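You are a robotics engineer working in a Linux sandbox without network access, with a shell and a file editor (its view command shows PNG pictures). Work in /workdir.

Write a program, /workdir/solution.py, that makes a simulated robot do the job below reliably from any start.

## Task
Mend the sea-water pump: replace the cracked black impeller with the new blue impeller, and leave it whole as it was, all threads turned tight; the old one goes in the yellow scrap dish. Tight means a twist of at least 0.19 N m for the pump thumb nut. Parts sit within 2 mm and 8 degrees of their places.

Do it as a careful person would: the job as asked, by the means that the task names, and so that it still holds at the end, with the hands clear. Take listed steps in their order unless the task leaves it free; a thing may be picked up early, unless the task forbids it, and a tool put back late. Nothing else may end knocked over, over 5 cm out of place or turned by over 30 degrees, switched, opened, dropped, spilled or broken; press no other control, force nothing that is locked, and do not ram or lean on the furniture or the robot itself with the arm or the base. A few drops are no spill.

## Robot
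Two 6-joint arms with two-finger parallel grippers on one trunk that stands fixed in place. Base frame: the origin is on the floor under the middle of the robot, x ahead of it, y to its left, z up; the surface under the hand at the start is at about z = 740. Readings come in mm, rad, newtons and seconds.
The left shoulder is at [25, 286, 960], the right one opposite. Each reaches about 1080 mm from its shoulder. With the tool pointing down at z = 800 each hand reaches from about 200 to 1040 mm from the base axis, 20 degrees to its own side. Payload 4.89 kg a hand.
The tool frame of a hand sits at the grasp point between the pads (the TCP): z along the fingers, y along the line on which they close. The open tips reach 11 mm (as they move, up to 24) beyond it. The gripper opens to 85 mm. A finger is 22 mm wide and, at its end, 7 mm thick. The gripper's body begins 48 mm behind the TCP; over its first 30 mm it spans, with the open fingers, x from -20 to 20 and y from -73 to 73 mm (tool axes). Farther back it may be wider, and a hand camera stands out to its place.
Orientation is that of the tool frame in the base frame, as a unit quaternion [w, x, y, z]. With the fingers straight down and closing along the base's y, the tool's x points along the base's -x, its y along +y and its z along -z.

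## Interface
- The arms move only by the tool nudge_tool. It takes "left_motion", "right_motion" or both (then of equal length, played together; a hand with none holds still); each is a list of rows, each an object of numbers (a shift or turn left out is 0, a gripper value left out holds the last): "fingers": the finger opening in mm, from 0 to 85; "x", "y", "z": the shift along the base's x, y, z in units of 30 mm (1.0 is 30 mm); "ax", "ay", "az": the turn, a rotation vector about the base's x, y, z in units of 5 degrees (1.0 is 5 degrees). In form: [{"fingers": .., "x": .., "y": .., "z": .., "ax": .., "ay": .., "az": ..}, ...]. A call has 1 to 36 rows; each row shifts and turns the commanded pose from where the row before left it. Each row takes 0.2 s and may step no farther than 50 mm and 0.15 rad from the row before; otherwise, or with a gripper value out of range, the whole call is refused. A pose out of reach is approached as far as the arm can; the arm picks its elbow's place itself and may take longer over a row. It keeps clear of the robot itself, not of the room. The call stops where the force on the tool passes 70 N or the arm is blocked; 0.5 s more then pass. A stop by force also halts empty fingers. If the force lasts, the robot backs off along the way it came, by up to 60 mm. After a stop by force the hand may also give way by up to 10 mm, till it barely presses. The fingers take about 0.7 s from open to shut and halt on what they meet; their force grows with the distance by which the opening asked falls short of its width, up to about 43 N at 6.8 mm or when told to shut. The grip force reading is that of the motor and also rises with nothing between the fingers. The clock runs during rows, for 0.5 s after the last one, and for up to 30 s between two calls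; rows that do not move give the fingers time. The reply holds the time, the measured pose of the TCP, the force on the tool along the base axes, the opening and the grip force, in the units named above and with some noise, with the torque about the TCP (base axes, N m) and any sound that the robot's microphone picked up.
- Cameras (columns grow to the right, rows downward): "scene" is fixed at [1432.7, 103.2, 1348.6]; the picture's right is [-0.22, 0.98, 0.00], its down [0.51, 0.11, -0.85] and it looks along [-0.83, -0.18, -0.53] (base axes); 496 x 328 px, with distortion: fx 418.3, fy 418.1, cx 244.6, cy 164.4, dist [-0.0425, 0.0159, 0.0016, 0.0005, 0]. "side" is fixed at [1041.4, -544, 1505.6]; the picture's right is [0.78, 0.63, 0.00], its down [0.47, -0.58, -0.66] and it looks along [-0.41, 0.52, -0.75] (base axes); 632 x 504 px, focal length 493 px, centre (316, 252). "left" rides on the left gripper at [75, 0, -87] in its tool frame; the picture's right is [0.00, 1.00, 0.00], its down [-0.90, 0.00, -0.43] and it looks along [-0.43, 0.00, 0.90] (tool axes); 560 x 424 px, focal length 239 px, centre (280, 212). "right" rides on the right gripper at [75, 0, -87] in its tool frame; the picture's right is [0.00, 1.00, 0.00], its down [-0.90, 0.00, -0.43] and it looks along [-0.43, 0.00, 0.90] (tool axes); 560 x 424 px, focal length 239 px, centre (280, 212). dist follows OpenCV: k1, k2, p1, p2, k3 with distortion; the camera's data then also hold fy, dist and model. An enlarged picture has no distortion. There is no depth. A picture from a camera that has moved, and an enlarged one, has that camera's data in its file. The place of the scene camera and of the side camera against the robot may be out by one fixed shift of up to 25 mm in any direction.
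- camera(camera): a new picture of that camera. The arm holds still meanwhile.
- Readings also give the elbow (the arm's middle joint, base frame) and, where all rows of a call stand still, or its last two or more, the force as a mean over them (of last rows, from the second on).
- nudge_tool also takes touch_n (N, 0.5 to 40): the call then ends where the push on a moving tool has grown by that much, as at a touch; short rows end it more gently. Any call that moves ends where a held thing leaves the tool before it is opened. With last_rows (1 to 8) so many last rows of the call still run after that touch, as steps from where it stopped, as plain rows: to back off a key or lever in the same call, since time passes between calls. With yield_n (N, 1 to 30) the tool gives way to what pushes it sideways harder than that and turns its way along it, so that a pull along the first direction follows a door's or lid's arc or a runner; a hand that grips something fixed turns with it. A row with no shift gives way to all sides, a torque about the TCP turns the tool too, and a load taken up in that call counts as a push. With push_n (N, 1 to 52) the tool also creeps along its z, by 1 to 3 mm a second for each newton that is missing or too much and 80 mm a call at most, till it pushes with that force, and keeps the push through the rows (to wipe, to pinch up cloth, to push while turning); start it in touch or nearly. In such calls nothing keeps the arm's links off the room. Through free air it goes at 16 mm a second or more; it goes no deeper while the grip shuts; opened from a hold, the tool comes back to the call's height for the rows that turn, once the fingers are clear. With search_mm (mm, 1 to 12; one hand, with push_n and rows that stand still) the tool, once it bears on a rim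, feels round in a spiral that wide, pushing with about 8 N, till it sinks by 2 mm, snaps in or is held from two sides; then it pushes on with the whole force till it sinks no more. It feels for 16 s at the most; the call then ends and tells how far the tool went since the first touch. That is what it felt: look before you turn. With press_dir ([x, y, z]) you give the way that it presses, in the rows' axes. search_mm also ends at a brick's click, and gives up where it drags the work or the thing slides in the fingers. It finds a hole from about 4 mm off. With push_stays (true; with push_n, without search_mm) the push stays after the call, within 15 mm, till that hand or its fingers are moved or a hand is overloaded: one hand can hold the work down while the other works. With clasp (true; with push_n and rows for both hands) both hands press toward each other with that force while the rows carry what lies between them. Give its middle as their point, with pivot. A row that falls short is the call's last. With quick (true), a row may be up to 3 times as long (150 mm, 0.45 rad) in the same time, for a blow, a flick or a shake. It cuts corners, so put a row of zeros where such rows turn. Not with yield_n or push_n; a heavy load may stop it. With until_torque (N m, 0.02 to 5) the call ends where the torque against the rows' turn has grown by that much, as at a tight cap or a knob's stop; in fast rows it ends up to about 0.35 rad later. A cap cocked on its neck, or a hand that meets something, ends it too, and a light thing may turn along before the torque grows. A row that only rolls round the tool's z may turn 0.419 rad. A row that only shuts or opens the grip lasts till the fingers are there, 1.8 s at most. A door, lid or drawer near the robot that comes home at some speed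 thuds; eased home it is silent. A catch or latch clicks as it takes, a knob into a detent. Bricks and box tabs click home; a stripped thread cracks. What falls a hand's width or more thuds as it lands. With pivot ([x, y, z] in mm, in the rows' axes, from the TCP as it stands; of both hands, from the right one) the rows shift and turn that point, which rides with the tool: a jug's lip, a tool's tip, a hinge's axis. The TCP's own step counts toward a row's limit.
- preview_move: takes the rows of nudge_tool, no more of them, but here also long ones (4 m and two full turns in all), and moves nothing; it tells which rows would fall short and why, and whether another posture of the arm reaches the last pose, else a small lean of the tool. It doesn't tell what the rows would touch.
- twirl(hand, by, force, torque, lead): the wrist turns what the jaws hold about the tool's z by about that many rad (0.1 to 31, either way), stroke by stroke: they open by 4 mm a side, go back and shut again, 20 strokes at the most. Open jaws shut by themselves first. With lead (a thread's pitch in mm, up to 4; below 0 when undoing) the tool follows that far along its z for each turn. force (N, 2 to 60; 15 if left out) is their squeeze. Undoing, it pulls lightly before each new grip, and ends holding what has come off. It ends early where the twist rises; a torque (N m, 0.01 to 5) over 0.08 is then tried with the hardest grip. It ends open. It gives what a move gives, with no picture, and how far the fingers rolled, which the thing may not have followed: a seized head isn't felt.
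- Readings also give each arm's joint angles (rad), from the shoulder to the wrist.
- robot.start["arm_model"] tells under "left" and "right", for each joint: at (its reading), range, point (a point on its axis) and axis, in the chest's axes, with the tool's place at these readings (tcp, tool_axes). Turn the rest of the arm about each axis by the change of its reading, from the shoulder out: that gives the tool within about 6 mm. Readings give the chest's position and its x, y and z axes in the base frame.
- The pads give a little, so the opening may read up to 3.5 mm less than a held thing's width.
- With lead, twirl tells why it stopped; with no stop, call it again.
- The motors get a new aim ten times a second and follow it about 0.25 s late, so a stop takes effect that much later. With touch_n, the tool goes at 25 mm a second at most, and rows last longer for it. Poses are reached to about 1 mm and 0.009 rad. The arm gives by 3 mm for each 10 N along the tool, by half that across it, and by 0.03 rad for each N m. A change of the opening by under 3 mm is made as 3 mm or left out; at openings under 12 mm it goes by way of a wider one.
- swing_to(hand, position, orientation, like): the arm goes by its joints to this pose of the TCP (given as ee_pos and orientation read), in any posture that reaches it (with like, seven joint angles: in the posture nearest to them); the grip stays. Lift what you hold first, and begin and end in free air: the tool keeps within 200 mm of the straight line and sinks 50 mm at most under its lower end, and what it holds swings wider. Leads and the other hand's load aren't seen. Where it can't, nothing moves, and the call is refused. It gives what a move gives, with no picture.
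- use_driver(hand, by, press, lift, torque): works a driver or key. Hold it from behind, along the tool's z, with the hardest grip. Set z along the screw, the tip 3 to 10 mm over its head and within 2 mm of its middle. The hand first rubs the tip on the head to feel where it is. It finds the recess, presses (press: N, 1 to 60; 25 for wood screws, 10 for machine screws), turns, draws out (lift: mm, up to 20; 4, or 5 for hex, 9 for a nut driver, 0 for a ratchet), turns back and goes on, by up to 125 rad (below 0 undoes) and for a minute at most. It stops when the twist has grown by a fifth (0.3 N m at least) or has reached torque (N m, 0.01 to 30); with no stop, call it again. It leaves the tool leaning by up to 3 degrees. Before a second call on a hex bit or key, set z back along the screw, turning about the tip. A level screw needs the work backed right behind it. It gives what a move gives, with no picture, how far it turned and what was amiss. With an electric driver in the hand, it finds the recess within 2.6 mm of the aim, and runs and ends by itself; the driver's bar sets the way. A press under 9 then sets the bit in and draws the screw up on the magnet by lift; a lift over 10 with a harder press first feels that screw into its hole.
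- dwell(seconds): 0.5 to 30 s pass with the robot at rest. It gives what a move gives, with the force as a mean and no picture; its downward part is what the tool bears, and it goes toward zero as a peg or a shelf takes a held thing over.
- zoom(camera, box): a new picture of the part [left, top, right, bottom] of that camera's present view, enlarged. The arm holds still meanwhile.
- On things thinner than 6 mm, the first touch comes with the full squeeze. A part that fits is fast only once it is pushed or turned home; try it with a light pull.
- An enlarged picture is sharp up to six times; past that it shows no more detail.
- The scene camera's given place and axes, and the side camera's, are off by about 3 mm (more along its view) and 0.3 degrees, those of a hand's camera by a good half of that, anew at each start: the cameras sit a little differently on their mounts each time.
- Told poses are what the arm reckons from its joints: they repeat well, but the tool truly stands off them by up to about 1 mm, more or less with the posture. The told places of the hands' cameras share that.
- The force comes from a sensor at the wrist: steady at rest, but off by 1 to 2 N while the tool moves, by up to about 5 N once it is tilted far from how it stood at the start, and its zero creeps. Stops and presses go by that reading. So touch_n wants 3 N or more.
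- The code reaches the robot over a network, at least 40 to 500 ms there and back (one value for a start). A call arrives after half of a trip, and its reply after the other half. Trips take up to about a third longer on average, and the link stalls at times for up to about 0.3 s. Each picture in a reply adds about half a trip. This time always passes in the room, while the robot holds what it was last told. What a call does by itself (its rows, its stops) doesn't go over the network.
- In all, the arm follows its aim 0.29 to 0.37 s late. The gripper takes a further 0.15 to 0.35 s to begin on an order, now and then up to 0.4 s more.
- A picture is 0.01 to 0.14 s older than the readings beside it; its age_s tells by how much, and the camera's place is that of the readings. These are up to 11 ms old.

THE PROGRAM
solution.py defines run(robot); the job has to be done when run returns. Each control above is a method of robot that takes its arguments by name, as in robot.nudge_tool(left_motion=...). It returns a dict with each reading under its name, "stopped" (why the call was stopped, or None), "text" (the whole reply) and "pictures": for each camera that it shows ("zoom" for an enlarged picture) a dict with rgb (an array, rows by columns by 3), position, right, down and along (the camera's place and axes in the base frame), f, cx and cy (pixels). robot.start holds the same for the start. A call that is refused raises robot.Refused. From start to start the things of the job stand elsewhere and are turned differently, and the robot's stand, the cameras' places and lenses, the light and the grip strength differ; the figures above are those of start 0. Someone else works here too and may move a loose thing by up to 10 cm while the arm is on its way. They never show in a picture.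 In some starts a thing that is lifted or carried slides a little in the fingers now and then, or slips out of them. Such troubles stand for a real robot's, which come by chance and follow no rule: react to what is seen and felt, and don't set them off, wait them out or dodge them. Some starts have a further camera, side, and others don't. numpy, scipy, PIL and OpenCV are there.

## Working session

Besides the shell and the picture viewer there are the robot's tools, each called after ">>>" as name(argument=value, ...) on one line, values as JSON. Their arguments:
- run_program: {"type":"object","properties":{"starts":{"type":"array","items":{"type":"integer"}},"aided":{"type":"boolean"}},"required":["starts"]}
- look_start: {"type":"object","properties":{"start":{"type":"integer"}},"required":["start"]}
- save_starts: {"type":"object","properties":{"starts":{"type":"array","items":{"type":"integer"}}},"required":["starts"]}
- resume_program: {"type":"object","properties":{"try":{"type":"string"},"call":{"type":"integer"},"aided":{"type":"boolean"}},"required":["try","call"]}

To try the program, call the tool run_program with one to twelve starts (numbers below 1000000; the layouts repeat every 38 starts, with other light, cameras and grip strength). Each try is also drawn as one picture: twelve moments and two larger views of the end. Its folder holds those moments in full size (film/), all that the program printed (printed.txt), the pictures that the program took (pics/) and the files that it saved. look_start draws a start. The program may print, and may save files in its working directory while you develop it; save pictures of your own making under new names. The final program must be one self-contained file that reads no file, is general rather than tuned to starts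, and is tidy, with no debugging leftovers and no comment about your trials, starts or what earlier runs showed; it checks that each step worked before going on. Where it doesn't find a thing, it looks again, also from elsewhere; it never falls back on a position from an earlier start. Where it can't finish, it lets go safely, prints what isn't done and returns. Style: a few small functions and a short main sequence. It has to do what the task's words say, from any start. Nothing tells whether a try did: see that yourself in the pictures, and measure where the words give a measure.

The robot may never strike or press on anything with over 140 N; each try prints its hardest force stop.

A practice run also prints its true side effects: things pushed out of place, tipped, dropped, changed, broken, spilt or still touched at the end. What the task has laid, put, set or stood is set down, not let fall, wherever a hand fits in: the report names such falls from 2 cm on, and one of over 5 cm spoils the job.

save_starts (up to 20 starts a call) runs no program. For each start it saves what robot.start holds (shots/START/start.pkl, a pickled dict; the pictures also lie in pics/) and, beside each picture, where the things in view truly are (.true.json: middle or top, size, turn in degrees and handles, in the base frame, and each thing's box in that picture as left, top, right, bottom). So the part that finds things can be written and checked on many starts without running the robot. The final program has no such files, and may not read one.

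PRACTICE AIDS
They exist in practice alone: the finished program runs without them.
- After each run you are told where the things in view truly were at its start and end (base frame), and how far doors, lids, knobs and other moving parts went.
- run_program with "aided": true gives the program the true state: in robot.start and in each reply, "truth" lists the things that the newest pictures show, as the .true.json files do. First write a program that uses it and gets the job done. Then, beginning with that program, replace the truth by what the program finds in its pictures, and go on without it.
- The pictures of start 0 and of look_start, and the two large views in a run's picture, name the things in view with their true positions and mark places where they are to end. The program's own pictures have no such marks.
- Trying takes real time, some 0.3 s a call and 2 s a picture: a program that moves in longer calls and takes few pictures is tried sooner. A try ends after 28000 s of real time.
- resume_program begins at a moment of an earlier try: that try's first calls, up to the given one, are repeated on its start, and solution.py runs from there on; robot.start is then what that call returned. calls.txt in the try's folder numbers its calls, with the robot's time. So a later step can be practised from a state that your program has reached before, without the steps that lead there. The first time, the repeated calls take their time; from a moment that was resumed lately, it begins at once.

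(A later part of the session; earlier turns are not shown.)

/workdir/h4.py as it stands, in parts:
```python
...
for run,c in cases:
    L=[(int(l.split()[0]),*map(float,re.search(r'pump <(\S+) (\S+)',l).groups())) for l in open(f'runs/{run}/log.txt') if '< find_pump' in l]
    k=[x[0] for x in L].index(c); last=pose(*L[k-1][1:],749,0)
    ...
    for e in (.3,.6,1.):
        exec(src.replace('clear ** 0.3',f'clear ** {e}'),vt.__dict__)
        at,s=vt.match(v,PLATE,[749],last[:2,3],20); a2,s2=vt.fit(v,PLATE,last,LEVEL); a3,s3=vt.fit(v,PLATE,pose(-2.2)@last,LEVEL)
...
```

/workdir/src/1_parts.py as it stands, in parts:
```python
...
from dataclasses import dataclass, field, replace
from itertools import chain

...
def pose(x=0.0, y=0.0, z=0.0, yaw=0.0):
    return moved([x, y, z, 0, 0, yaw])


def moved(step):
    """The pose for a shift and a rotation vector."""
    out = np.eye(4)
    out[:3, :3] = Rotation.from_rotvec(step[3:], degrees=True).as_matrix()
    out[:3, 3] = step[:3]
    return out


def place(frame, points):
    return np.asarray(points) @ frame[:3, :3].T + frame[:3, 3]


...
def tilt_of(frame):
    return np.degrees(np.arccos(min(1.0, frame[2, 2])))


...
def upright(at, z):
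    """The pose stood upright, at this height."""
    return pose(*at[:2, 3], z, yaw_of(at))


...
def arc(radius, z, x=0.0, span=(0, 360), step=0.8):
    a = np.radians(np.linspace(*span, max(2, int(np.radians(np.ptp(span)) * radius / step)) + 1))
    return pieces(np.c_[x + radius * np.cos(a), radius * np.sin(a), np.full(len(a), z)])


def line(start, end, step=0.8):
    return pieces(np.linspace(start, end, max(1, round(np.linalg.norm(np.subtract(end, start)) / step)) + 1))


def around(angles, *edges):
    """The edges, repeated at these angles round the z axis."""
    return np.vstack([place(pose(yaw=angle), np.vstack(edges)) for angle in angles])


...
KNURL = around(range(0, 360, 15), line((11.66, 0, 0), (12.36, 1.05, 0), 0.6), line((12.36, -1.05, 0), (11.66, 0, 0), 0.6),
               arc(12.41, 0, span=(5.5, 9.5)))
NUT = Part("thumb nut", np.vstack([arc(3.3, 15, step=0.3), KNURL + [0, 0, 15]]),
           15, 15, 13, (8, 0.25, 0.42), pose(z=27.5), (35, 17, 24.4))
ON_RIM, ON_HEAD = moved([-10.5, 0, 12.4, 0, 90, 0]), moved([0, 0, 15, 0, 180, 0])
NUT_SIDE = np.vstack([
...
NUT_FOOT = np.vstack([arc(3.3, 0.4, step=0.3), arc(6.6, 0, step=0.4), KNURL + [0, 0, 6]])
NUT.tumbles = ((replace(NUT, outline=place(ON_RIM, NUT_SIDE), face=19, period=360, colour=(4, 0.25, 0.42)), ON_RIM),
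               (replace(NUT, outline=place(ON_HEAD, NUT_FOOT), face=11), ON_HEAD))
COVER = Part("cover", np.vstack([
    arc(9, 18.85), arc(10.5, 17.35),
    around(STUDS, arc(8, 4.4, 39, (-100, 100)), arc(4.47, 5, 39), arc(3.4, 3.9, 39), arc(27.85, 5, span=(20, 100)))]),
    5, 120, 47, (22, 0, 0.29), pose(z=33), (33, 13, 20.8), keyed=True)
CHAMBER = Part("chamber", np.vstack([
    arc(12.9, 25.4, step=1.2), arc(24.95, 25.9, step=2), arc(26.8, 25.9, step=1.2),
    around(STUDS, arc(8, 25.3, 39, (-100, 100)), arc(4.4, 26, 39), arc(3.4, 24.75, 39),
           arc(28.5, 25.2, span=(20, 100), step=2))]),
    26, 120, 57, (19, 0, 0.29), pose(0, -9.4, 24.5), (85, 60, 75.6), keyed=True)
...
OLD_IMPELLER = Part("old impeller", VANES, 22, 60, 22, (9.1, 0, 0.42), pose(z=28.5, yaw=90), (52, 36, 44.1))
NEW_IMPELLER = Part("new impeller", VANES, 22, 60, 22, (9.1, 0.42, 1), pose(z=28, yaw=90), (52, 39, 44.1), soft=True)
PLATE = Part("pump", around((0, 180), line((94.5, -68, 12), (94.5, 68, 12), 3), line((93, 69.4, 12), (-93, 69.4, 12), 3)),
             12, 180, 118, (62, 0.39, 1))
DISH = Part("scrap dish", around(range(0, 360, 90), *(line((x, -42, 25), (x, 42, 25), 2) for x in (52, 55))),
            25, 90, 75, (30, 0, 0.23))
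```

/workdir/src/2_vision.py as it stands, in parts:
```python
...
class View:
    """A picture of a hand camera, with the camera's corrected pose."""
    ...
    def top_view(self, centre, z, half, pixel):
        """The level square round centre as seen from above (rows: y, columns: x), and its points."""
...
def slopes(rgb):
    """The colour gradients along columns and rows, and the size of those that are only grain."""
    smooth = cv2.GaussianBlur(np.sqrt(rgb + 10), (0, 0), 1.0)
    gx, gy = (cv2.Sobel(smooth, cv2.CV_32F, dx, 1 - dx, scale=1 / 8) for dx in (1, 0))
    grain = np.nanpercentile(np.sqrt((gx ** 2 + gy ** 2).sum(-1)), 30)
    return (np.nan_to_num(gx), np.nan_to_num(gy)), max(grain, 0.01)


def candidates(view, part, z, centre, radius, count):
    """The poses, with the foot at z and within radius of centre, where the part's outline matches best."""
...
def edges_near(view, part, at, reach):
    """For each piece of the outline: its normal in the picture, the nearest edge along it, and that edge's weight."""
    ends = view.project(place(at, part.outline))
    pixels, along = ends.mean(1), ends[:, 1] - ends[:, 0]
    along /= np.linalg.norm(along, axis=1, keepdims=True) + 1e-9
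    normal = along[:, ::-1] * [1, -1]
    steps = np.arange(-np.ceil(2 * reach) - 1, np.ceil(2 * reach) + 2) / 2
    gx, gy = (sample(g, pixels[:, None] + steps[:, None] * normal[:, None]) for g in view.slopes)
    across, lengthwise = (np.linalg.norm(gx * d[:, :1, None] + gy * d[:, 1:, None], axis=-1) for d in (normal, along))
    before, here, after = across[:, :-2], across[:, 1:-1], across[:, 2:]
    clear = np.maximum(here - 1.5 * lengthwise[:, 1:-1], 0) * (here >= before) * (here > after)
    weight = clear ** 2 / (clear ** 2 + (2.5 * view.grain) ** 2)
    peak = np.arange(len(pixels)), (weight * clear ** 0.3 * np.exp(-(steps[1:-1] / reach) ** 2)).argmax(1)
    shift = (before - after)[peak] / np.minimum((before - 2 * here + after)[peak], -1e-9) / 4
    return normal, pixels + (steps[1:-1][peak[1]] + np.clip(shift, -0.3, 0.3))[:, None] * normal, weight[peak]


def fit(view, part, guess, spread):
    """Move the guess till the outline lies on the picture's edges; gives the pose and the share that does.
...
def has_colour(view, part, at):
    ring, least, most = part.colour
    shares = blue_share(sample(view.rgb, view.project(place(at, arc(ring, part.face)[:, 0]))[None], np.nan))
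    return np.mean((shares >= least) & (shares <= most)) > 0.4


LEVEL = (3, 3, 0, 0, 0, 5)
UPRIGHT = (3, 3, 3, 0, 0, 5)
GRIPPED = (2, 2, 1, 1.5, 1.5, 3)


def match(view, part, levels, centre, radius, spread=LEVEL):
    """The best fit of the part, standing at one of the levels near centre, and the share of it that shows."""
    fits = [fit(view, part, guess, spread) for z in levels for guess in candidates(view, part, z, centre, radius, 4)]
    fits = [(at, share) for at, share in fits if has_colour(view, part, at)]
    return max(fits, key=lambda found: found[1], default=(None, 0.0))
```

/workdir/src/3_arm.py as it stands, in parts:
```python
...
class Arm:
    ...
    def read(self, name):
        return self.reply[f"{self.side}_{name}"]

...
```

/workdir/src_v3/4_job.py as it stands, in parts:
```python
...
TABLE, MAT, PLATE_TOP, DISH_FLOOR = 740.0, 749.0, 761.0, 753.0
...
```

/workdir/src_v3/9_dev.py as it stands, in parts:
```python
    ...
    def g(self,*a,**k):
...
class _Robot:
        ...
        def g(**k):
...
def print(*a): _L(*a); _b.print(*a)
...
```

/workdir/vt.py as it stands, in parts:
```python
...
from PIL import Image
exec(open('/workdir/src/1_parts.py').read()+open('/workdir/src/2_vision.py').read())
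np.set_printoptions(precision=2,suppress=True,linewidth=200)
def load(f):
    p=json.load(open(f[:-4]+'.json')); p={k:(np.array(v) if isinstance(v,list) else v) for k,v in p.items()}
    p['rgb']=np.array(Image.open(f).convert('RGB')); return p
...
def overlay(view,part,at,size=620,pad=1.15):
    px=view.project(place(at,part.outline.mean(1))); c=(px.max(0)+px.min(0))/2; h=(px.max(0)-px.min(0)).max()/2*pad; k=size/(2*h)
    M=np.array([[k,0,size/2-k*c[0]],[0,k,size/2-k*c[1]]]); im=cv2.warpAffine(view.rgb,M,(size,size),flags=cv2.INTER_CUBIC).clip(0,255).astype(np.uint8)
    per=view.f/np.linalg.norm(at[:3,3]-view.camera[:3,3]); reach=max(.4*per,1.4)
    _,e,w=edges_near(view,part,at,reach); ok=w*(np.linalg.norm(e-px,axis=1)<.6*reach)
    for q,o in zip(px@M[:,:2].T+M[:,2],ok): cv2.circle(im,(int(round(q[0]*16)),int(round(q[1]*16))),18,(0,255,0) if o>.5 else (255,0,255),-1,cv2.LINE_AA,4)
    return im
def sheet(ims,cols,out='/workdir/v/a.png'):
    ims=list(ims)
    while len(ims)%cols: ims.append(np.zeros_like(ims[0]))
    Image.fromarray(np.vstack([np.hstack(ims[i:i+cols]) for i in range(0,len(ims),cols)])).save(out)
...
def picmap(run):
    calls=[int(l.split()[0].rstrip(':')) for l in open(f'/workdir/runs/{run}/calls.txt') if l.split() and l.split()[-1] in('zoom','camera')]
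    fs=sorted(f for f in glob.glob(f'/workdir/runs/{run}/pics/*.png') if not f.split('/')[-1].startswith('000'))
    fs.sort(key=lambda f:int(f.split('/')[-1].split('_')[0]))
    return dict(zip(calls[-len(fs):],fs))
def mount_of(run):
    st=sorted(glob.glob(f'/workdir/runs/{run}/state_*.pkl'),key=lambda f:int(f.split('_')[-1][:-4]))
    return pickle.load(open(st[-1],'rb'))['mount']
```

```bash
cd /workdir && cat > h5.py <<'E'
from vt import *
import vt,collections,pickle
src=open('/workdir/src/2_vision.py').read()
P={p.name:p for p in (NUT,COVER,CHAMBER,OLD_IMPELLER,NEW_IMPELLER,PLATE,DISH)}
rng=np.random.default_rng(0); R=collections.defaultdict(list)
runs=sorted(d.split('/')[-1] for d in glob.glob('runs/024_*'))[int(sys.argv[1])::2]
for run in runs:
    pm=picmap(run); M=mount_of(run)
    for l in open(f'runs/{run}/log.txt'):
        m=re.search(r'^ *(\d+) .* match (.*) r (\d+) \(<(\S+) (\S+) (\S+) y([-\d.]+).*> (\S+)\)',l)
        if not m or int(m[3])>40 or float(m[8])<.55 and m[2]!='pump' or int(m[1])<14: continue
        part,r=P[m[2]],int(m[3]); at=pose(*map(float,m.group(4,5,6,7)))
        if part is PLATE and rng.random()<.6 or part is NEW_IMPELLER and r==4 and at[2,3]>770: continue
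        spread=LEVEL if at[2,3]<770 else GRIPPED if r==4 else UPRIGHT
        v=View(load(pm[int(m[1])]),M); row=[float(m[8])]; c=at[:2,3]+rng.normal(0,1,2)
        for e in (.3,.6,1.):
            exec(src.replace('clear ** 0.3',f'clear ** {e}'),vt.__dict__)
            a,s=vt.match(v,part,[at[2,3]],c,r,spread)
            row+=[s,*(np.abs(a[:3,3]-at[:3,3]) if a is not None else [9,9,9])]
        R[m[2],r,at[2,3]<770].append(row)
pickle.dump(R,open(f'h5_{sys.argv[1]}.pkl','wb'))
E
(OMP_NUM_THREADS=1 python3 h5.py 0 & OMP_NUM_THREADS=1 python3 h5.py 1; wait); python3 - <<'E'
import pickle,numpy as np
np.set_printoptions(precision=2,suppress=True,linewidth=220)
A,B=[pickle.load(open(f'/workdir/h5_{i}.pkl','rb')) for i in (0,1)]
for k in sorted(A):
    a=np.array(A[k]+B[k]); print(k,len(a),'old min/mean',a[:,0].min(),a[:,0].mean().round(2))
    for j in (1,5,9): print('     share min/mean',a[:,j].min().round(2),a[:,j].mean().round(2),'max dev',a[:,j+1:j+4].max(0),'mean dev',a[:,j+1:j+4].mean(0))
E
```

```text
('chamber', 4, np.False_) 11 old min/mean 0.63 0.76
     share min/mean 0.64 0.76 max dev [0.08 0.05 0.09] mean dev [0.04 0.03 0.04]
     share min/mean 0.64 0.76 max dev [0.08 0.05 0.09] mean dev [0.04 0.03 0.04]
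     share min/mean 0.64 0.76 max dev [0.07 0.05 0.09] mean dev [0.04 0.03 0.04]
('chamber', 4, np.True_) 11 old min/mean 0.63 0.77
     share min/mean 0.63 0.76 max dev [0.04 0.05 0.  ] mean dev [0.02 0.03 0.  ]
     share min/mean 0.63 0.76 max dev [0.04 0.05 0.  ] mean dev [0.03 0.03 0.  ]
     share min/mean 0.63 0.76 max dev [0.04 0.05 0.  ] mean dev [0.02 0.03 0.  ]
('chamber', 6, np.False_) 22 old min/mean 0.6 0.72
     share min/mean 0.6 0.72 max dev [0.06 0.05 0.1 ] mean dev [0.03 0.03 0.05]
     share min/mean 0.6 0.72 max dev [0.06 0.05 0.1 ] mean dev [0.03 0.03 0.05]
     share min/mean 0.6 0.72 max dev [0.06 0.05 0.1 ] mean dev [0.03 0.03 0.05]
('chamber', 20, np.True_) 23 old min/mean 0.7 0.8
     share min/mean 0.7 0.8 max dev [0.05 0.05 0.  ] mean dev [0.02 0.02 0.  ]
     share min/mean 0.7 0.8 max dev [0.05 0.05 0.  ] mean dev [0.02 0.02 0.  ]
     share min/mean 0.7 0.8 max dev [0.05 0.05 0.  ] mean dev [0.02 0.02 0.  ]
('cover', 4, np.False_) 11 old min/mean 0.56 0.6
     share min/mean 0.56 0.6 max dev [0.07 0.05 0.07] mean dev [0.03 0.02 0.03]
     share min/mean 0.56 0.6 max dev [0.06 0.05 0.07] mean dev [0.03 0.02 0.03]
     share min/mean 0.56 0.6 max dev [0.06 0.05 0.07] mean dev [0.03 0.02 0.03]
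('cover', 4, np.True_) 12 old min/mean 0.6 0.7
     share min/mean 0.6 0.7 max dev [0.05 0.05 0.  ] mean dev [0.02 0.02 0.  ]
     share min/mean 0.6 0.7 max dev [0.05 0.05 0.  ] mean dev [0.02 0.02 0.  ]
     share min/mean 0.6 0.7 max dev [0.05 0.05 0.  ] mean dev [0.02 0.02 0.  ]
('cover', 6, np.False_) 23 old min/mean 0.6 0.69
     share min/mean 0.6 0.68 max dev [0.05 0.05 0.08] mean dev [0.02 0.03 0.02]
     share min/mean 0.6 0.68 max dev [0.05 0.05 0.08] mean dev [0.02 0.03 0.02]
     share min/mean 0.6 0.68 max dev [0.05 0.05 0.09] mean dev [0.02 0.03 0.03]
('cover', 20, np.True_) 24 old min/mean 0.67 0.76
     share min/mean 0.66 0.76 max dev [0.05 0.05 0.  ] mean dev [0.03 0.03 0.  ]
     share min/mean 0.66 0.76 max dev [0.05 0.05 0.  ] mean dev [0.03 0.03 0.  ]
     share min/mean 0.66 0.76 max dev [0.05 0.05 0.  ] mean dev [0.03 0.03 0.  ]
('new impeller', 4, np.True_) 12 old min/mean 0.85 0.88
     share min/mean 0.84 0.88 max dev [0.05 0.04 0.  ] mean dev [0.03 0.02 0.  ]
     share min/mean 0.84 0.88 max dev [0.05 0.04 0.  ] mean dev [0.03 0.02 0.  ]
     share min/mean 0.84 0.88 max dev [0.05 0.05 0.  ] mean dev [0.03 0.02 0.  ]
('new impeller', 6, np.False_) 11 old min/mean 0.95 0.98
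     share min/mean 0.94 0.97 max dev [0.1  0.05 0.21] mean dev [0.05 0.02 0.14]
     share min/mean 0.94 0.97 max dev [0.1  0.05 0.21] mean dev [0.05 0.02 0.14]
     share min/mean 0.94 0.97 max dev [0.1  0.05 0.21] mean dev [0.05 0.02 0.14]
('new impeller', 20, np.True_) 14 old min/mean 0.98 0.99
     share min/mean 0.97 0.99 max dev [0.05 0.04 0.  ] mean dev [0.03 0.03 0.  ]
     share min/mean 0.97 0.99 max dev [0.05 0.04 0.  ] mean dev [0.03 0.03 0.  ]
     share min/mean 0.97 0.99 max dev [0.05 0.04 0.  ] mean dev [0.03 0.03 0.  ]
('old impeller', 6, np.False_) 11 old min/mean 0.77 0.83
     share min/mean 0.76 0.83 max dev [0.09 0.05 0.24] mean dev [0.05 0.03 0.16]
     share min/mean 0.76 0.83 max dev [0.09 0.05 0.25] mean dev [0.05 0.03 0.16]
     share min/mean 0.76 0.82 max dev [0.09 0.05 0.24] mean dev [0.05 0.03 0.16]
('old impeller', 32, np.True_) 19 old min/mean 0.66 0.76
     share min/mean 0.66 0.76 max dev [0.05 0.05 0.  ] mean dev [0.03 0.02 0.  ]
     share min/mean 0.66 0.76 max dev [0.05 0.05 0.  ] mean dev [0.03 0.02 0.  ]
     share min/mean 0.66 0.76 max dev [0.05 0.05 0.  ] mean dev [0.03 0.03 0.  ]
('pump', 20, np.True_) 112 old min/mean 0.48 0.84
     share min/mean 0.61 0.84 max dev [2.19 0.94 0.  ] mean dev [0.1  0.03 0.  ]
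     share min/mean 0.61 0.84 max dev [2.19 0.94 0.  ] mean dev [0.1  0.03 0.  ]
     share min/mean 0.61 0.84 max dev [2.19 0.94 0.  ] mean dev [0.1  0.03 0.  ]
('scrap dish', 20, np.True_) 41 old min/mean 0.64 0.78
     share min/mean 0.64 0.78 max dev [0.07 2.53 0.  ] mean dev [0.03 0.15 0.  ]
     share min/mean 0.64 0.77 max dev [0.06 2.88 0.  ] mean dev [0.03 0.41 0.  ]
     share min/mean 0.64 0.77 max dev [0.06 2.88 0.  ] mean dev [0.03 0.35 0.  ]
('thumb nut', 4, np.False_) 30 old min/mean 0.72 0.83
     share min/mean 0.73 0.83 max dev [0.38 0.15 0.41] mean dev [0.09 0.04 0.1 ]
     share min/mean 0.71 0.83 max dev [0.43 0.11 0.49] mean dev [0.11 0.04 0.13]
     share min/mean 0.73 0.82 max dev [0.46 0.14 0.47] mean dev [0.13 0.05 0.16]
('thumb nut', 4, np.True_) 33 old min/mean 0.67 0.85
     share min/mean 0.67 0.85 max dev [0.05 0.05 0.  ] mean dev [0.03 0.02 0.  ]
     share min/mean 0.67 0.85 max dev [0.05 0.05 0.  ] mean dev [0.03 0.02 0.  ]
     share min/mean 0.67 0.85 max dev [0.05 0.05 0.  ] mean dev [0.03 0.02 0.  ]
('thumb nut', 6, np.False_) 90 old min/mean 0.79 0.92
     share min/mean 0.78 0.91 max dev [0.23 0.12 0.37] mean dev [0.05 0.03 0.11]
     share min/mean 0.78 0.91 max dev [0.28 0.11 0.37] mean dev [0.05 0.03 0.11]
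     share min/mean 0.78 0.91 max dev [0.29 0.1  0.33] mean dev [0.05 0.03 0.1 ]
('thumb nut', 12, np.False_) 27 old min/mean 0.55 0.8
     share min/mean 0.55 0.8 max dev [4.01 2.04 6.65] mean dev [1.23 0.95 1.8 ]
     share min/mean 0.56 0.8 max dev [4.01 2.03 6.64] mean dev [1.23 0.94 1.8 ]
     share min/mean 0.55 0.8 max dev [4.01 2.03 6.64] mean dev [1.23 0.94 1.8 ]
('thumb nut', 20, np.True_) 73 old min/mean 0.62 0.86
     share min/mean 0.62 0.86 max dev [0.05 0.05 0.  ] mean dev [0.02 0.02 0.  ]
     share min/mean 0.62 0.86 max dev [0.05 0.05 0.  ] mean dev [0.02 0.02 0.  ]
     share min/mean 0.62 0.86 max dev [0.05 0.05 0.  ] mean dev [0.02 0.02 0.  ]
```

```bash
cd /workdir && sed -i 's/(weight \* clear \*\* 0.3 \* np.exp/(clear * np.exp/' src/2_vision.py && cat >> src/2_vision.py <<'E'


def match_askew(view, part, levels, centre, radius):
    """As match, for a part that may lean on something or have fallen over."""
    fits = [match(view, part, levels, centre, radius)]
    if fits[0][1] > SURE:
        return fits[0]
    for look, rest in part.tumbles:
        at, share = match(view, look, levels, centre, radius)
        fits += [(at @ rest, share)] if share else []
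    for guess in candidates(view, part, levels[0] + 6, centre, radius, 2):
        for lean in LEANS:
            at, share = fit(view, part, guess @ pose(z=part.face) @ lean @ pose(z=-part.face), FREE)
            fits += [(at, share - 0.1)] if has_colour(view, part, at) else []
    return max(fits, key=lambda found: found[1])
E
python3 - <<'E'
p='/workdir/src/2_vision.py'; s=open(p).read()
s=s.replace("GRIPPED = (2, 2, 1, 1.5, 1.5, 3)\n","""GRIPPED = (2, 2, 1, 1.5, 1.5, 3)
FREE = (3, 3, 6, 10, 10, 5)
LEANS = [pose(yaw=way) @ moved([0, 0, 0, 0, tilt, 0]) @ pose(yaw=-way) for tilt in (15, 30, 48) for way in range(0, 360, 45)]
SURE = 0.6
""")
open(p,'w').write(s)
E
cat > h6.py <<'E'
from vt import *
L=[749,761,740]; ims=[]
for run,c,part,ctr in (('024_start17',135,COVER,(736,-13)),('024_start22',334,NUT,(764,81)),('024_start22',344,NUT,(770,65.5)),('024_start22',350,NUT,(772,66)),('024_start24',368,NUT,(756.4,168.4)),('024_start24',370,NUT,(766.6,173)),('024_start25',404,NUT,(799,89.7)),('024_start25',406,NUT,(807,95))):
    v=View(load(picmap(run)[c]),mount_of(run)); t=time.time(); ctr=np.array(ctr)
    at,s=match_askew(v,part,L,ctr,20); print(run,c,place(at,[0,0,7.5]),'tilt',round(tilt_of(at),1),at[:3,2],round(s,2),f'{time.time()-t:.1f}s','level',round(match(v,part,L,ctr,20)[1],2),[round(match(v,k,L,ctr,20)[1],2) for k,_ in part.tumbles])
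    look,rest=part,np.eye(4)
    for k,r in part.tumbles:
        if abs(tilt_of(r)-tilt_of(at))<1: look,rest=k,r
    ims.append(overlay(v,look,at@np.linalg.inv(rest),420,1.4))
sheet(ims,4)
E
python3 h6.py
```

```text
024_start17 135 [736.71 -15.21 766.28] tilt 20.4 [0.   0.35 0.94] 0.7 2.8s level 0.25 []
024_start22 334 [779.25  69.42 761.4 ] tilt 90.0 [ 0.94 -0.33  0.  ] 0.39 2.9s level 0.27 [0.39, 0.26]
024_start22 344 [779.12  69.14 761.4 ] tilt 90.0 [ 0.94 -0.35  0.  ] 0.41 3.2s level 0.27 [0.41, 0.27]
024_start22 350 [780.1   68.86 761.4 ] tilt 90.0 [ 0.95 -0.3  -0.  ] 0.43 2.0s level 0.27 [0.43, 0.26]
024_start24 368 [765.13 173.27 751.91] tilt 1.3 [0.02 0.   1.  ] 0.71 2.7s level 0.54 [0.25, 0.69]
024_start24 370 [765.36 173.27 756.5 ] tilt 180.0 [ 0. -0. -1.] 0.78 1.9s level 0.48 [0.25, 0.78]
024_start25 404 [806.25  95.06 756.5 ] tilt 180.0 [ 0.  0. -1.] 0.66 3.2s level 0.47 [0.27, 0.66]
024_start25 406 [806.27  94.97 756.5 ] tilt 180.0 [ 0.  0. -1.] 0.67 3.0s level 0.49 [0.24, 0.67]
```

View /workdir/v/a.png

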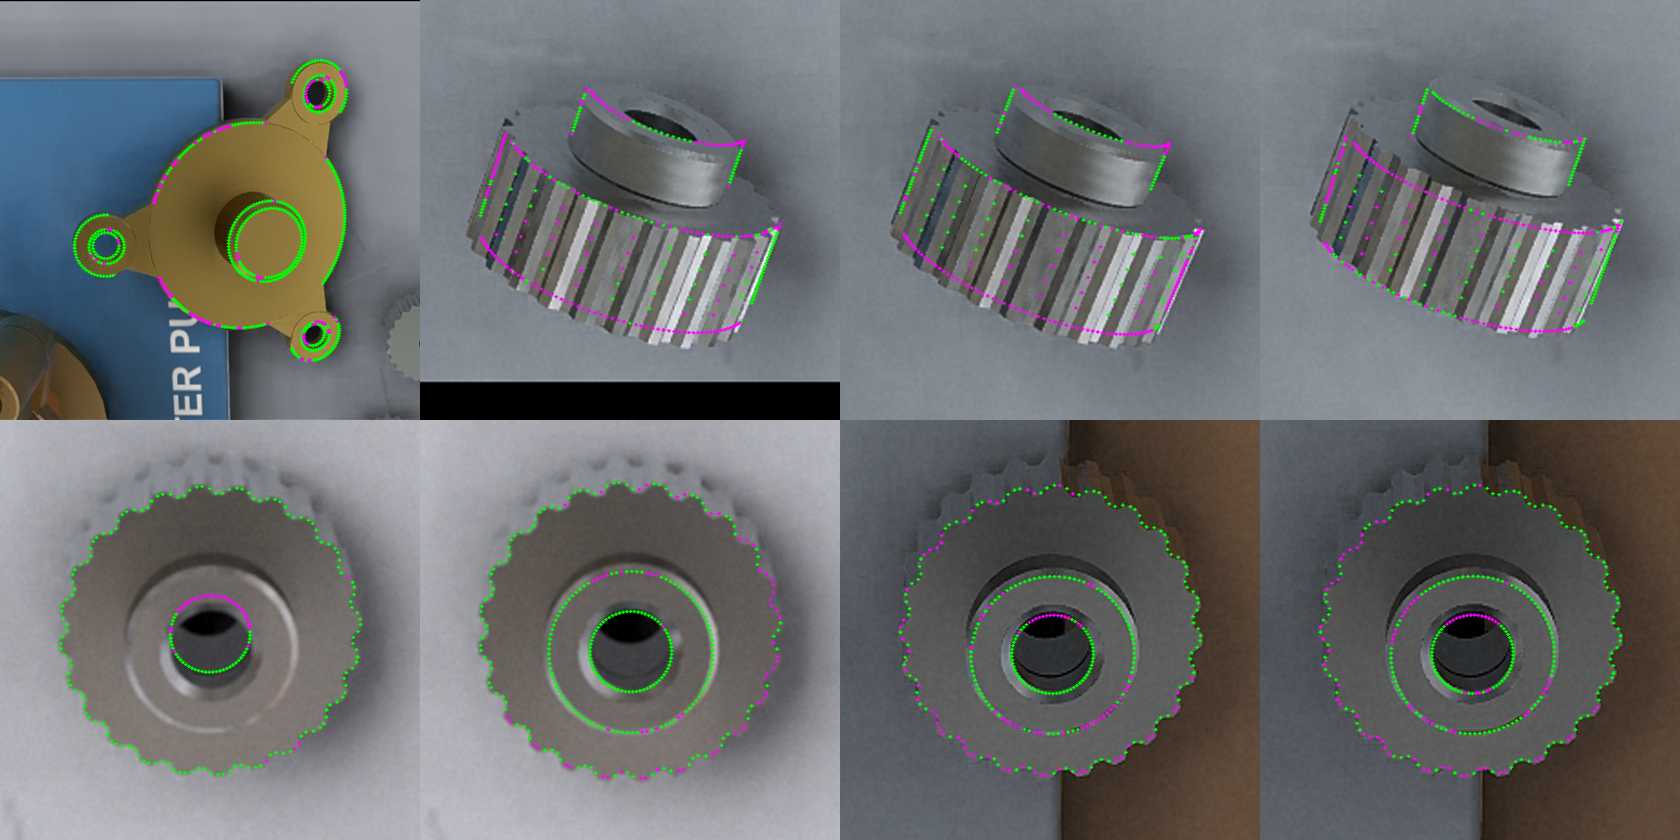

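```bash
cd /workdir && cat > h7.py <<'E'
from vt import *
cases=[('024_start24',368,(765.2,173.2)),('024_start24',370,(765.2,173.2)),('024_start24',373,(765.2,173.2)),('024_start24',380,(765.2,173.2)),('024_start25',404,(806.2,95)),('024_start25',409,(806.2,95))]
for run,c,ctr in cases:
    v=View(load(picmap(run)[c]),mount_of(run)); ctr=np.array(ctr)
    k=replace(NUT,outline=KNURL+[0,0,10],face=10); at,s=match(v,k,[749],ctr,3,(3,3,5,0,0,5)); print(run,c,'knurl top',(at[:3,3]+[0,0,10-749]),round(s,2))
    for r,z in ((6.3,15),(6.6,15),(7,14.5),(3.3,14.2),(4.1,15)):
        best=[]
        for dr in np.arange(-.4,.41,.1):
            k=replace(NUT,outline=arc(r+dr,z,step=.3)); a,s=fit(v,k,upright(at,749),(1,1,0,0,0,0)); best.append((round(s,2),round(r+dr,1),(a-at)[:2,3]))
        print('    ',r,z,[b[0] for b in best],max(best,key=lambda b:b[0])[2])
E
python3 h7.py
```

```text
024_start24 368 knurl top [765.56 173.31   9.58] 0.94
     6.3 15 [0.3, 0.35, 0.36, 0.43, 0.48, 0.51, 0.53, 0.61, 0.77] [-0.68 -0.09]
     6.6 15 [0.43, 0.48, 0.51, 0.53, 0.61, 0.77, 0.82, 0.84, 0.87] [-0.3  -0.05]
     7 14.5 [0.59, 0.7, 0.81, 0.83, 0.87, 0.87, 0.86, 0.52, 0.46] [-0.16 -0.02]
     3.3 14.2 [0.49, 0.52, 0.65, 0.96, 0.97, 0.92, 0.57, 0.55, 0.64] [-0.1  -0.03]
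     4.1 15 [0.66, 0.68, 0.73, 0.6, 0.44, 0.35, 0.36, 0.46, 0.4] [ 0.32 -0.15]
024_start24 370 knurl top [765.48 173.3    9.32] 0.88
     6.3 15 [0.36, 0.39, 0.45, 0.51, 0.65, 0.89, 0.52, 0.59, 0.8] [-0.19 -0.02]
     6.6 15 [0.51, 0.65, 0.89, 0.52, 0.59, 0.8, 0.85, 0.86, 0.93] [-0.38 -0.02]
     7 14.5 [0.6, 0.73, 0.86, 0.86, 0.76, 0.97, 0.97, 0.51, 0.44] [-0.17 -0.02]
     3.3 14.2 [0.54, 0.59, 0.58, 0.97, 0.96, 0.97, 0.48, 0.41, 0.67] [-0.13 -0.01]
     4.1 15 [0.65, 0.66, 0.68, 0.53, 0.45, 0.38, 0.68, 0.45, 0.35] [ 0.32 -0.03]
024_start24 373 knurl top [765.46 172.94  10.18] 0.72
     6.3 15 [0.46, 0.4, 0.39, 0.39, 0.42, 0.46, 0.48, 0.53, 0.61] [-0.5  0.3]
     6.6 15 [0.39, 0.42, 0.46, 0.48, 0.53, 0.61, 0.66, 0.72, 0.85] [-0.25  0.04]
     7 14.5 [0.52, 0.58, 0.67, 0.67, 0.85, 0.86, 0.79, 0.47, 0.4] [0.1  0.03]
     3.3 14.2 [0.45, 0.48, 0.53, 0.79, 0.75, 0.95, 0.86, 0.84, 0.66] [-0.09  0.07]
     4.1 15 [0.62, 0.57, 0.57, 0.6, 0.91, 0.88, 0.88, 0.4, 0.36] [0.13 0.02]
024_start24 380 knurl top [765.39 172.95  10.11] 0.74
     6.3 15 [0.49, 0.35, 0.36, 0.42, 0.53, 0.68, 0.48, 0.5, 0.61] [0.01 0.01]
     6.6 15 [0.42, 0.53, 0.68, 0.48, 0.5, 0.61, 0.62, 0.83, 0.89] [-0.26  0.04]
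     7 14.5 [0.49, 0.57, 0.64, 0.7, 0.87, 0.87, 0.77, 0.46, 0.4] [0.04 0.04]
     3.3 14.2 [0.49, 0.47, 0.54, 0.83, 0.73, 0.93, 0.87, 0.81, 0.62] [-0.13  0.05]
     4.1 15 [0.59, 0.45, 0.55, 0.65, 0.85, 0.85, 0.81, 0.46, 0.34] [0.1  0.01]
024_start25 404 knurl top [806.19  95.01   9.75] 0.76
     6.3 15 [0.34, 0.39, 0.38, 0.43, 0.43, 0.46, 0.54, 0.6, 0.66] [-0.52  0.14]
     6.6 15 [0.43, 0.43, 0.46, 0.54, 0.6, 0.66, 0.74, 0.65, 0.78] [-0.21 -0.  ]
     7 14.5 [0.6, 0.64, 0.74, 0.7, 0.78, 0.77, 0.55, 0.46, 0.42] [-0.06  0.02]
     3.3 14.2 [0.77, 0.79, 0.57, 0.8, 0.99, 0.99, 0.61, 0.72, 0.53] [-0.06  0.03]
     4.1 15 [0.56, 0.63, 0.66, 0.51, 0.43, 0.38, 0.74, 0.46, 0.4] [-0.12  0.06]
024_start25 409 knurl top [806.44  95.1    9.49] 0.86
     6.3 15 [0.41, 0.42, 0.43, 0.46, 0.58, 0.89, 0.88, 0.91, 0.84] [-0.15 -0.05]
     6.6 15 [0.46, 0.58, 0.89, 0.88, 0.91, 0.84, 0.71, 0.92, 0.93] [-0.57 -0.2 ]
     7 14.5 [0.91, 0.9, 0.76, 0.9, 0.93, 0.93, 0.6, 0.42, 0.37] [-0.28 -0.09]
     3.3 14.2 [0.42, 0.47, 0.51, 0.64, 0.79, 0.85, 0.91, 0.78, 0.73] [-0.51 -0.14]
     4.1 15 [0.64, 0.59, 0.55, 0.59, 0.88, 0.88, 0.83, 0.41, 0.37] [-0.31 -0.11]
```

```bash
cd /workdir && python3 - <<'E'
p='src/1_parts.py'; s=open(p).read()
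a=s.index('ON_RIM, ON_HEAD ='); b=s.index('NUT.tumbles')
s=s[:a]+'''ON_RIM, ON_HEAD = moved([-10, 0, 12.4, 0, 90, 0]), moved([0, 0, 15, 0, 180, 0])
NUT_SIDE = np.vstack([
    *(arc(radius, z, span=(105, 255), step=0.6) for radius, z in ((7, 0.5), (7, 5.1), (12.1, 5.2), (12.1, 15))),
    around((90, 270), line((7, 0, 0.5), (7, 0, 4.5), 0.25), line((12.3, 0, 6), (12.3, 0, 14), 0.3)),
    around(range(120, 241, 10), line((12.2, 0, 6), (12.2, 0, 14), 1.5))])
NUT_FOOT = np.vstack([arc(3.3, 0.8, step=0.3), arc(7, 0.5, step=0.3), KNURL + [0, 0, 5.2]])
'''+s[b:]
s=s.replace("face=11), ON_HEAD","face=12), ON_HEAD")
open(p,'w').write(s)
p='src/2_vision.py'; s=open(p).read()
a=s.index('def match_askew')
s=s[:a]+'''def match_askew(view, part, levels, centre, radius):
    """As match, for a part that may also lean on something or have fallen over."""
    fits = [match(view, part, levels, centre, radius)]
    for look, rest in part.tumbles:
        at, share = match(view, look, levels, centre, radius)
        fits += [(at @ rest, share)] if share else []
    if max(share for _, share in fits) < SURE:
        for guess, lean in product(candidates(view, part, MAT + 6, centre, radius, 2), LEANS):
            at, share = fit(view, part, guess @ pose(z=part.face) @ lean @ pose(z=-part.face), FREE)
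            fits += [(at, share - 0.1)] if has_colour(view, part, at) else []
    return max(fits, key=lambda found: found[1])
'''
s=s.replace("MAT + 6","levels[0] + 6")
open(p,'w').write(s)
p='src/1_parts.py'; s=open(p).read()
s=s.replace("from itertools import chain","from itertools import chain, product"); open(p,'w').write(s)
E
python3 h6.py
cat > h8.py <<'E'
from vt import *
def specks(view,centre,radius,count):
    top,points=view.top_view(centre,760,radius,2.0)
    (gx,gy),grain=slopes(top)
    xx,yy,xy=(cv2.GaussianBlur((a*b).sum(-1),(0,0),4) for a,b in ((gx,gx),(gy,gy),(gx,gy)))
    weak=(xx+yy-np.hypot(xx-yy,2*xy))/2/grain**2
    peaks=np.argwhere((weak==cv2.dilate(weak,np.ones((15,15))))&(weak>1))
    return [(points[tuple(p)][:2],weak[tuple(p)]) for p in peaks],top,weak
ims=[]
for run,calls,true in (('024_start22',(336,338,342,346,348,352,358,362),(780,69)),('024_start24',(314,358,362,364,366),(766,173)),('024_start25',(344,392,394,398,400,402),(807,93))):
    pm=picmap(run); M=mount_of(run)
    for c in calls:
        if c not in pm or 'zoom' in pm[c]: print(run,c,'-'); continue
        v=View(load(pm[c]),M); true=np.array(true); last=true+[-25,-35]
        cs=candidates(v,NUT,749,last,100,30); d=[np.linalg.norm(g[:2,3]-true) for g in cs]
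        rank=next((i for i,x in enumerate(d) if x<15),None)
        sp,top,weak=specks(v,last,160,9); sp.sort(key=lambda s:np.linalg.norm(s[0]-last))
        k=next((i for i,s in enumerate(sp) if np.linalg.norm(s[0]-true)<15),None)
        print(run,c,v.camera[:3,3].round(),'template rank',rank,'speck rank',k,len(sp),'' if k is None else (sp[k][0]-true,round(float(sp[k][1]),1)))
        im=cv2.resize(np.nan_to_num(top).astype(np.uint8),None,fx=2,fy=2)
        for q,w in sp: cv2.circle(im,tuple((q-last+160).astype(int).tolist()),12,(255,0,0),1); cv2.putText(im,f'{w:.0f}',tuple((q-last+172).astype(int).tolist()),0,.4,(0,255,0))
        ims.append(im)
sheet(ims,5)
E
python3 h8.py
```

```text
024_start17 135 [736.71 -15.21 766.28] tilt 20.4 [0.   0.35 0.94] 0.7 2.7s level 0.25 []
024_start22 334 [779.93  69.19 761.4 ] tilt 90.0 [ 0.95 -0.31 -0.  ] 0.5 1.7s level 0.27 [0.5, 0.26]
024_start22 344 [779.85  68.5  761.4 ] tilt 90.0 [ 0.92 -0.38  0.  ] 0.52 1.9s level 0.27 [0.52, 0.27]
024_start22 350 [775.94  68.46 773.4 ] tilt 90.0 [ 0.93 -0.37 -0.  ] 0.48 1.8s level 0.27 [0.48, 0.28]
024_start24 368 [765.46 173.29 756.5 ] tilt 180.0 [ 0.  0. -1.] 0.92 1.8s level 0.54 [0.24, 0.92]
024_start24 370 [765.35 173.29 756.5 ] tilt nan [ 0.  0. -1.] 0.93 1.3s level 0.48 [0.24, 0.93]
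024_start25 404 [806.14  95.03 756.5 ] tilt 180.0 [ 0. -0. -1.] 0.81 1.3s level 0.47 [0.29, 0.81]
024_start25 406 [806.13  94.94 756.5 ] tilt 180.0 [ 0. -0. -1.] 0.84 1.3s level 0.49 [0.25, 0.84]
024_start22 336 [ 589.  -14. 1115.] template rank 1 speck rank 2 24 (array([-3., -9.]), 130.0)
024_start22 338 [ 429.  -44. 1115.] template rank 0 speck rank 2 22 (array([-1., -3.]), 198.9)
024_start22 342 [ 590.   26. 1006.] template rank 0 speck rank 2 22 (array([3., 7.]), 152.2)
024_start22 346 [ 589.  -44. 1005.] template rank 29 speck rank None 21 
024_start22 348 [ 678.   46. 1005.] template rank 0 speck rank 2 20 (array([  1., -11.]), 83.3)
024_start22 352 [ 459.   26. 1005.] template rank 1 speck rank 3 28 (array([11.,  5.]), 133.5)
024_start22 358 [ 699.  -45. 1046.] template rank 1 speck rank 2 20 (array([ 1., -1.]), 72.6)
024_start22 362 [ 588.  -14. 1216.] template rank 3 speck rank 2 26 (array([-3.,  1.]), 167.5)
024_start24 314 [ 585.   33. 1117.] template rank 1 speck rank 0 22 (array([-1., -7.]), 166.5)
024_start24 358 -
024_start24 362 -
024_start24 364 [ 425.    3. 1118.] template rank None speck rank None 21 
024_start24 366 [ 586.   73. 1007.] template rank 0 speck rank 0 22 (array([-9., -5.]), 159.7)
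024_start25 344 [ 585.  -62. 1120.] template rank 1 speck rank 1 24 (array([3., 5.]), 130.7)
024_start25 392 [ 585.  -63. 1120.] template rank 0 speck rank 0 23 (array([1., 3.]), 145.4)
024_start25 394 [ 424.  -92. 1120.] template rank 12 speck rank 0 19 (array([ 5., -1.]), 124.9)
024_start25 398 [ 585.  -23. 1010.] template rank None speck rank None 19 
024_start25 400 [ 585.  -93. 1010.] template rank 0 speck rank 2 21 (array([-1.,  3.]), 126.9)
024_start25 402 [ 674.   -2. 1010.] template rank 0 speck rank 0 22 (array([5., 3.]), 95.8)<string>:45: RuntimeWarning: invalid value encountered in arccos
```

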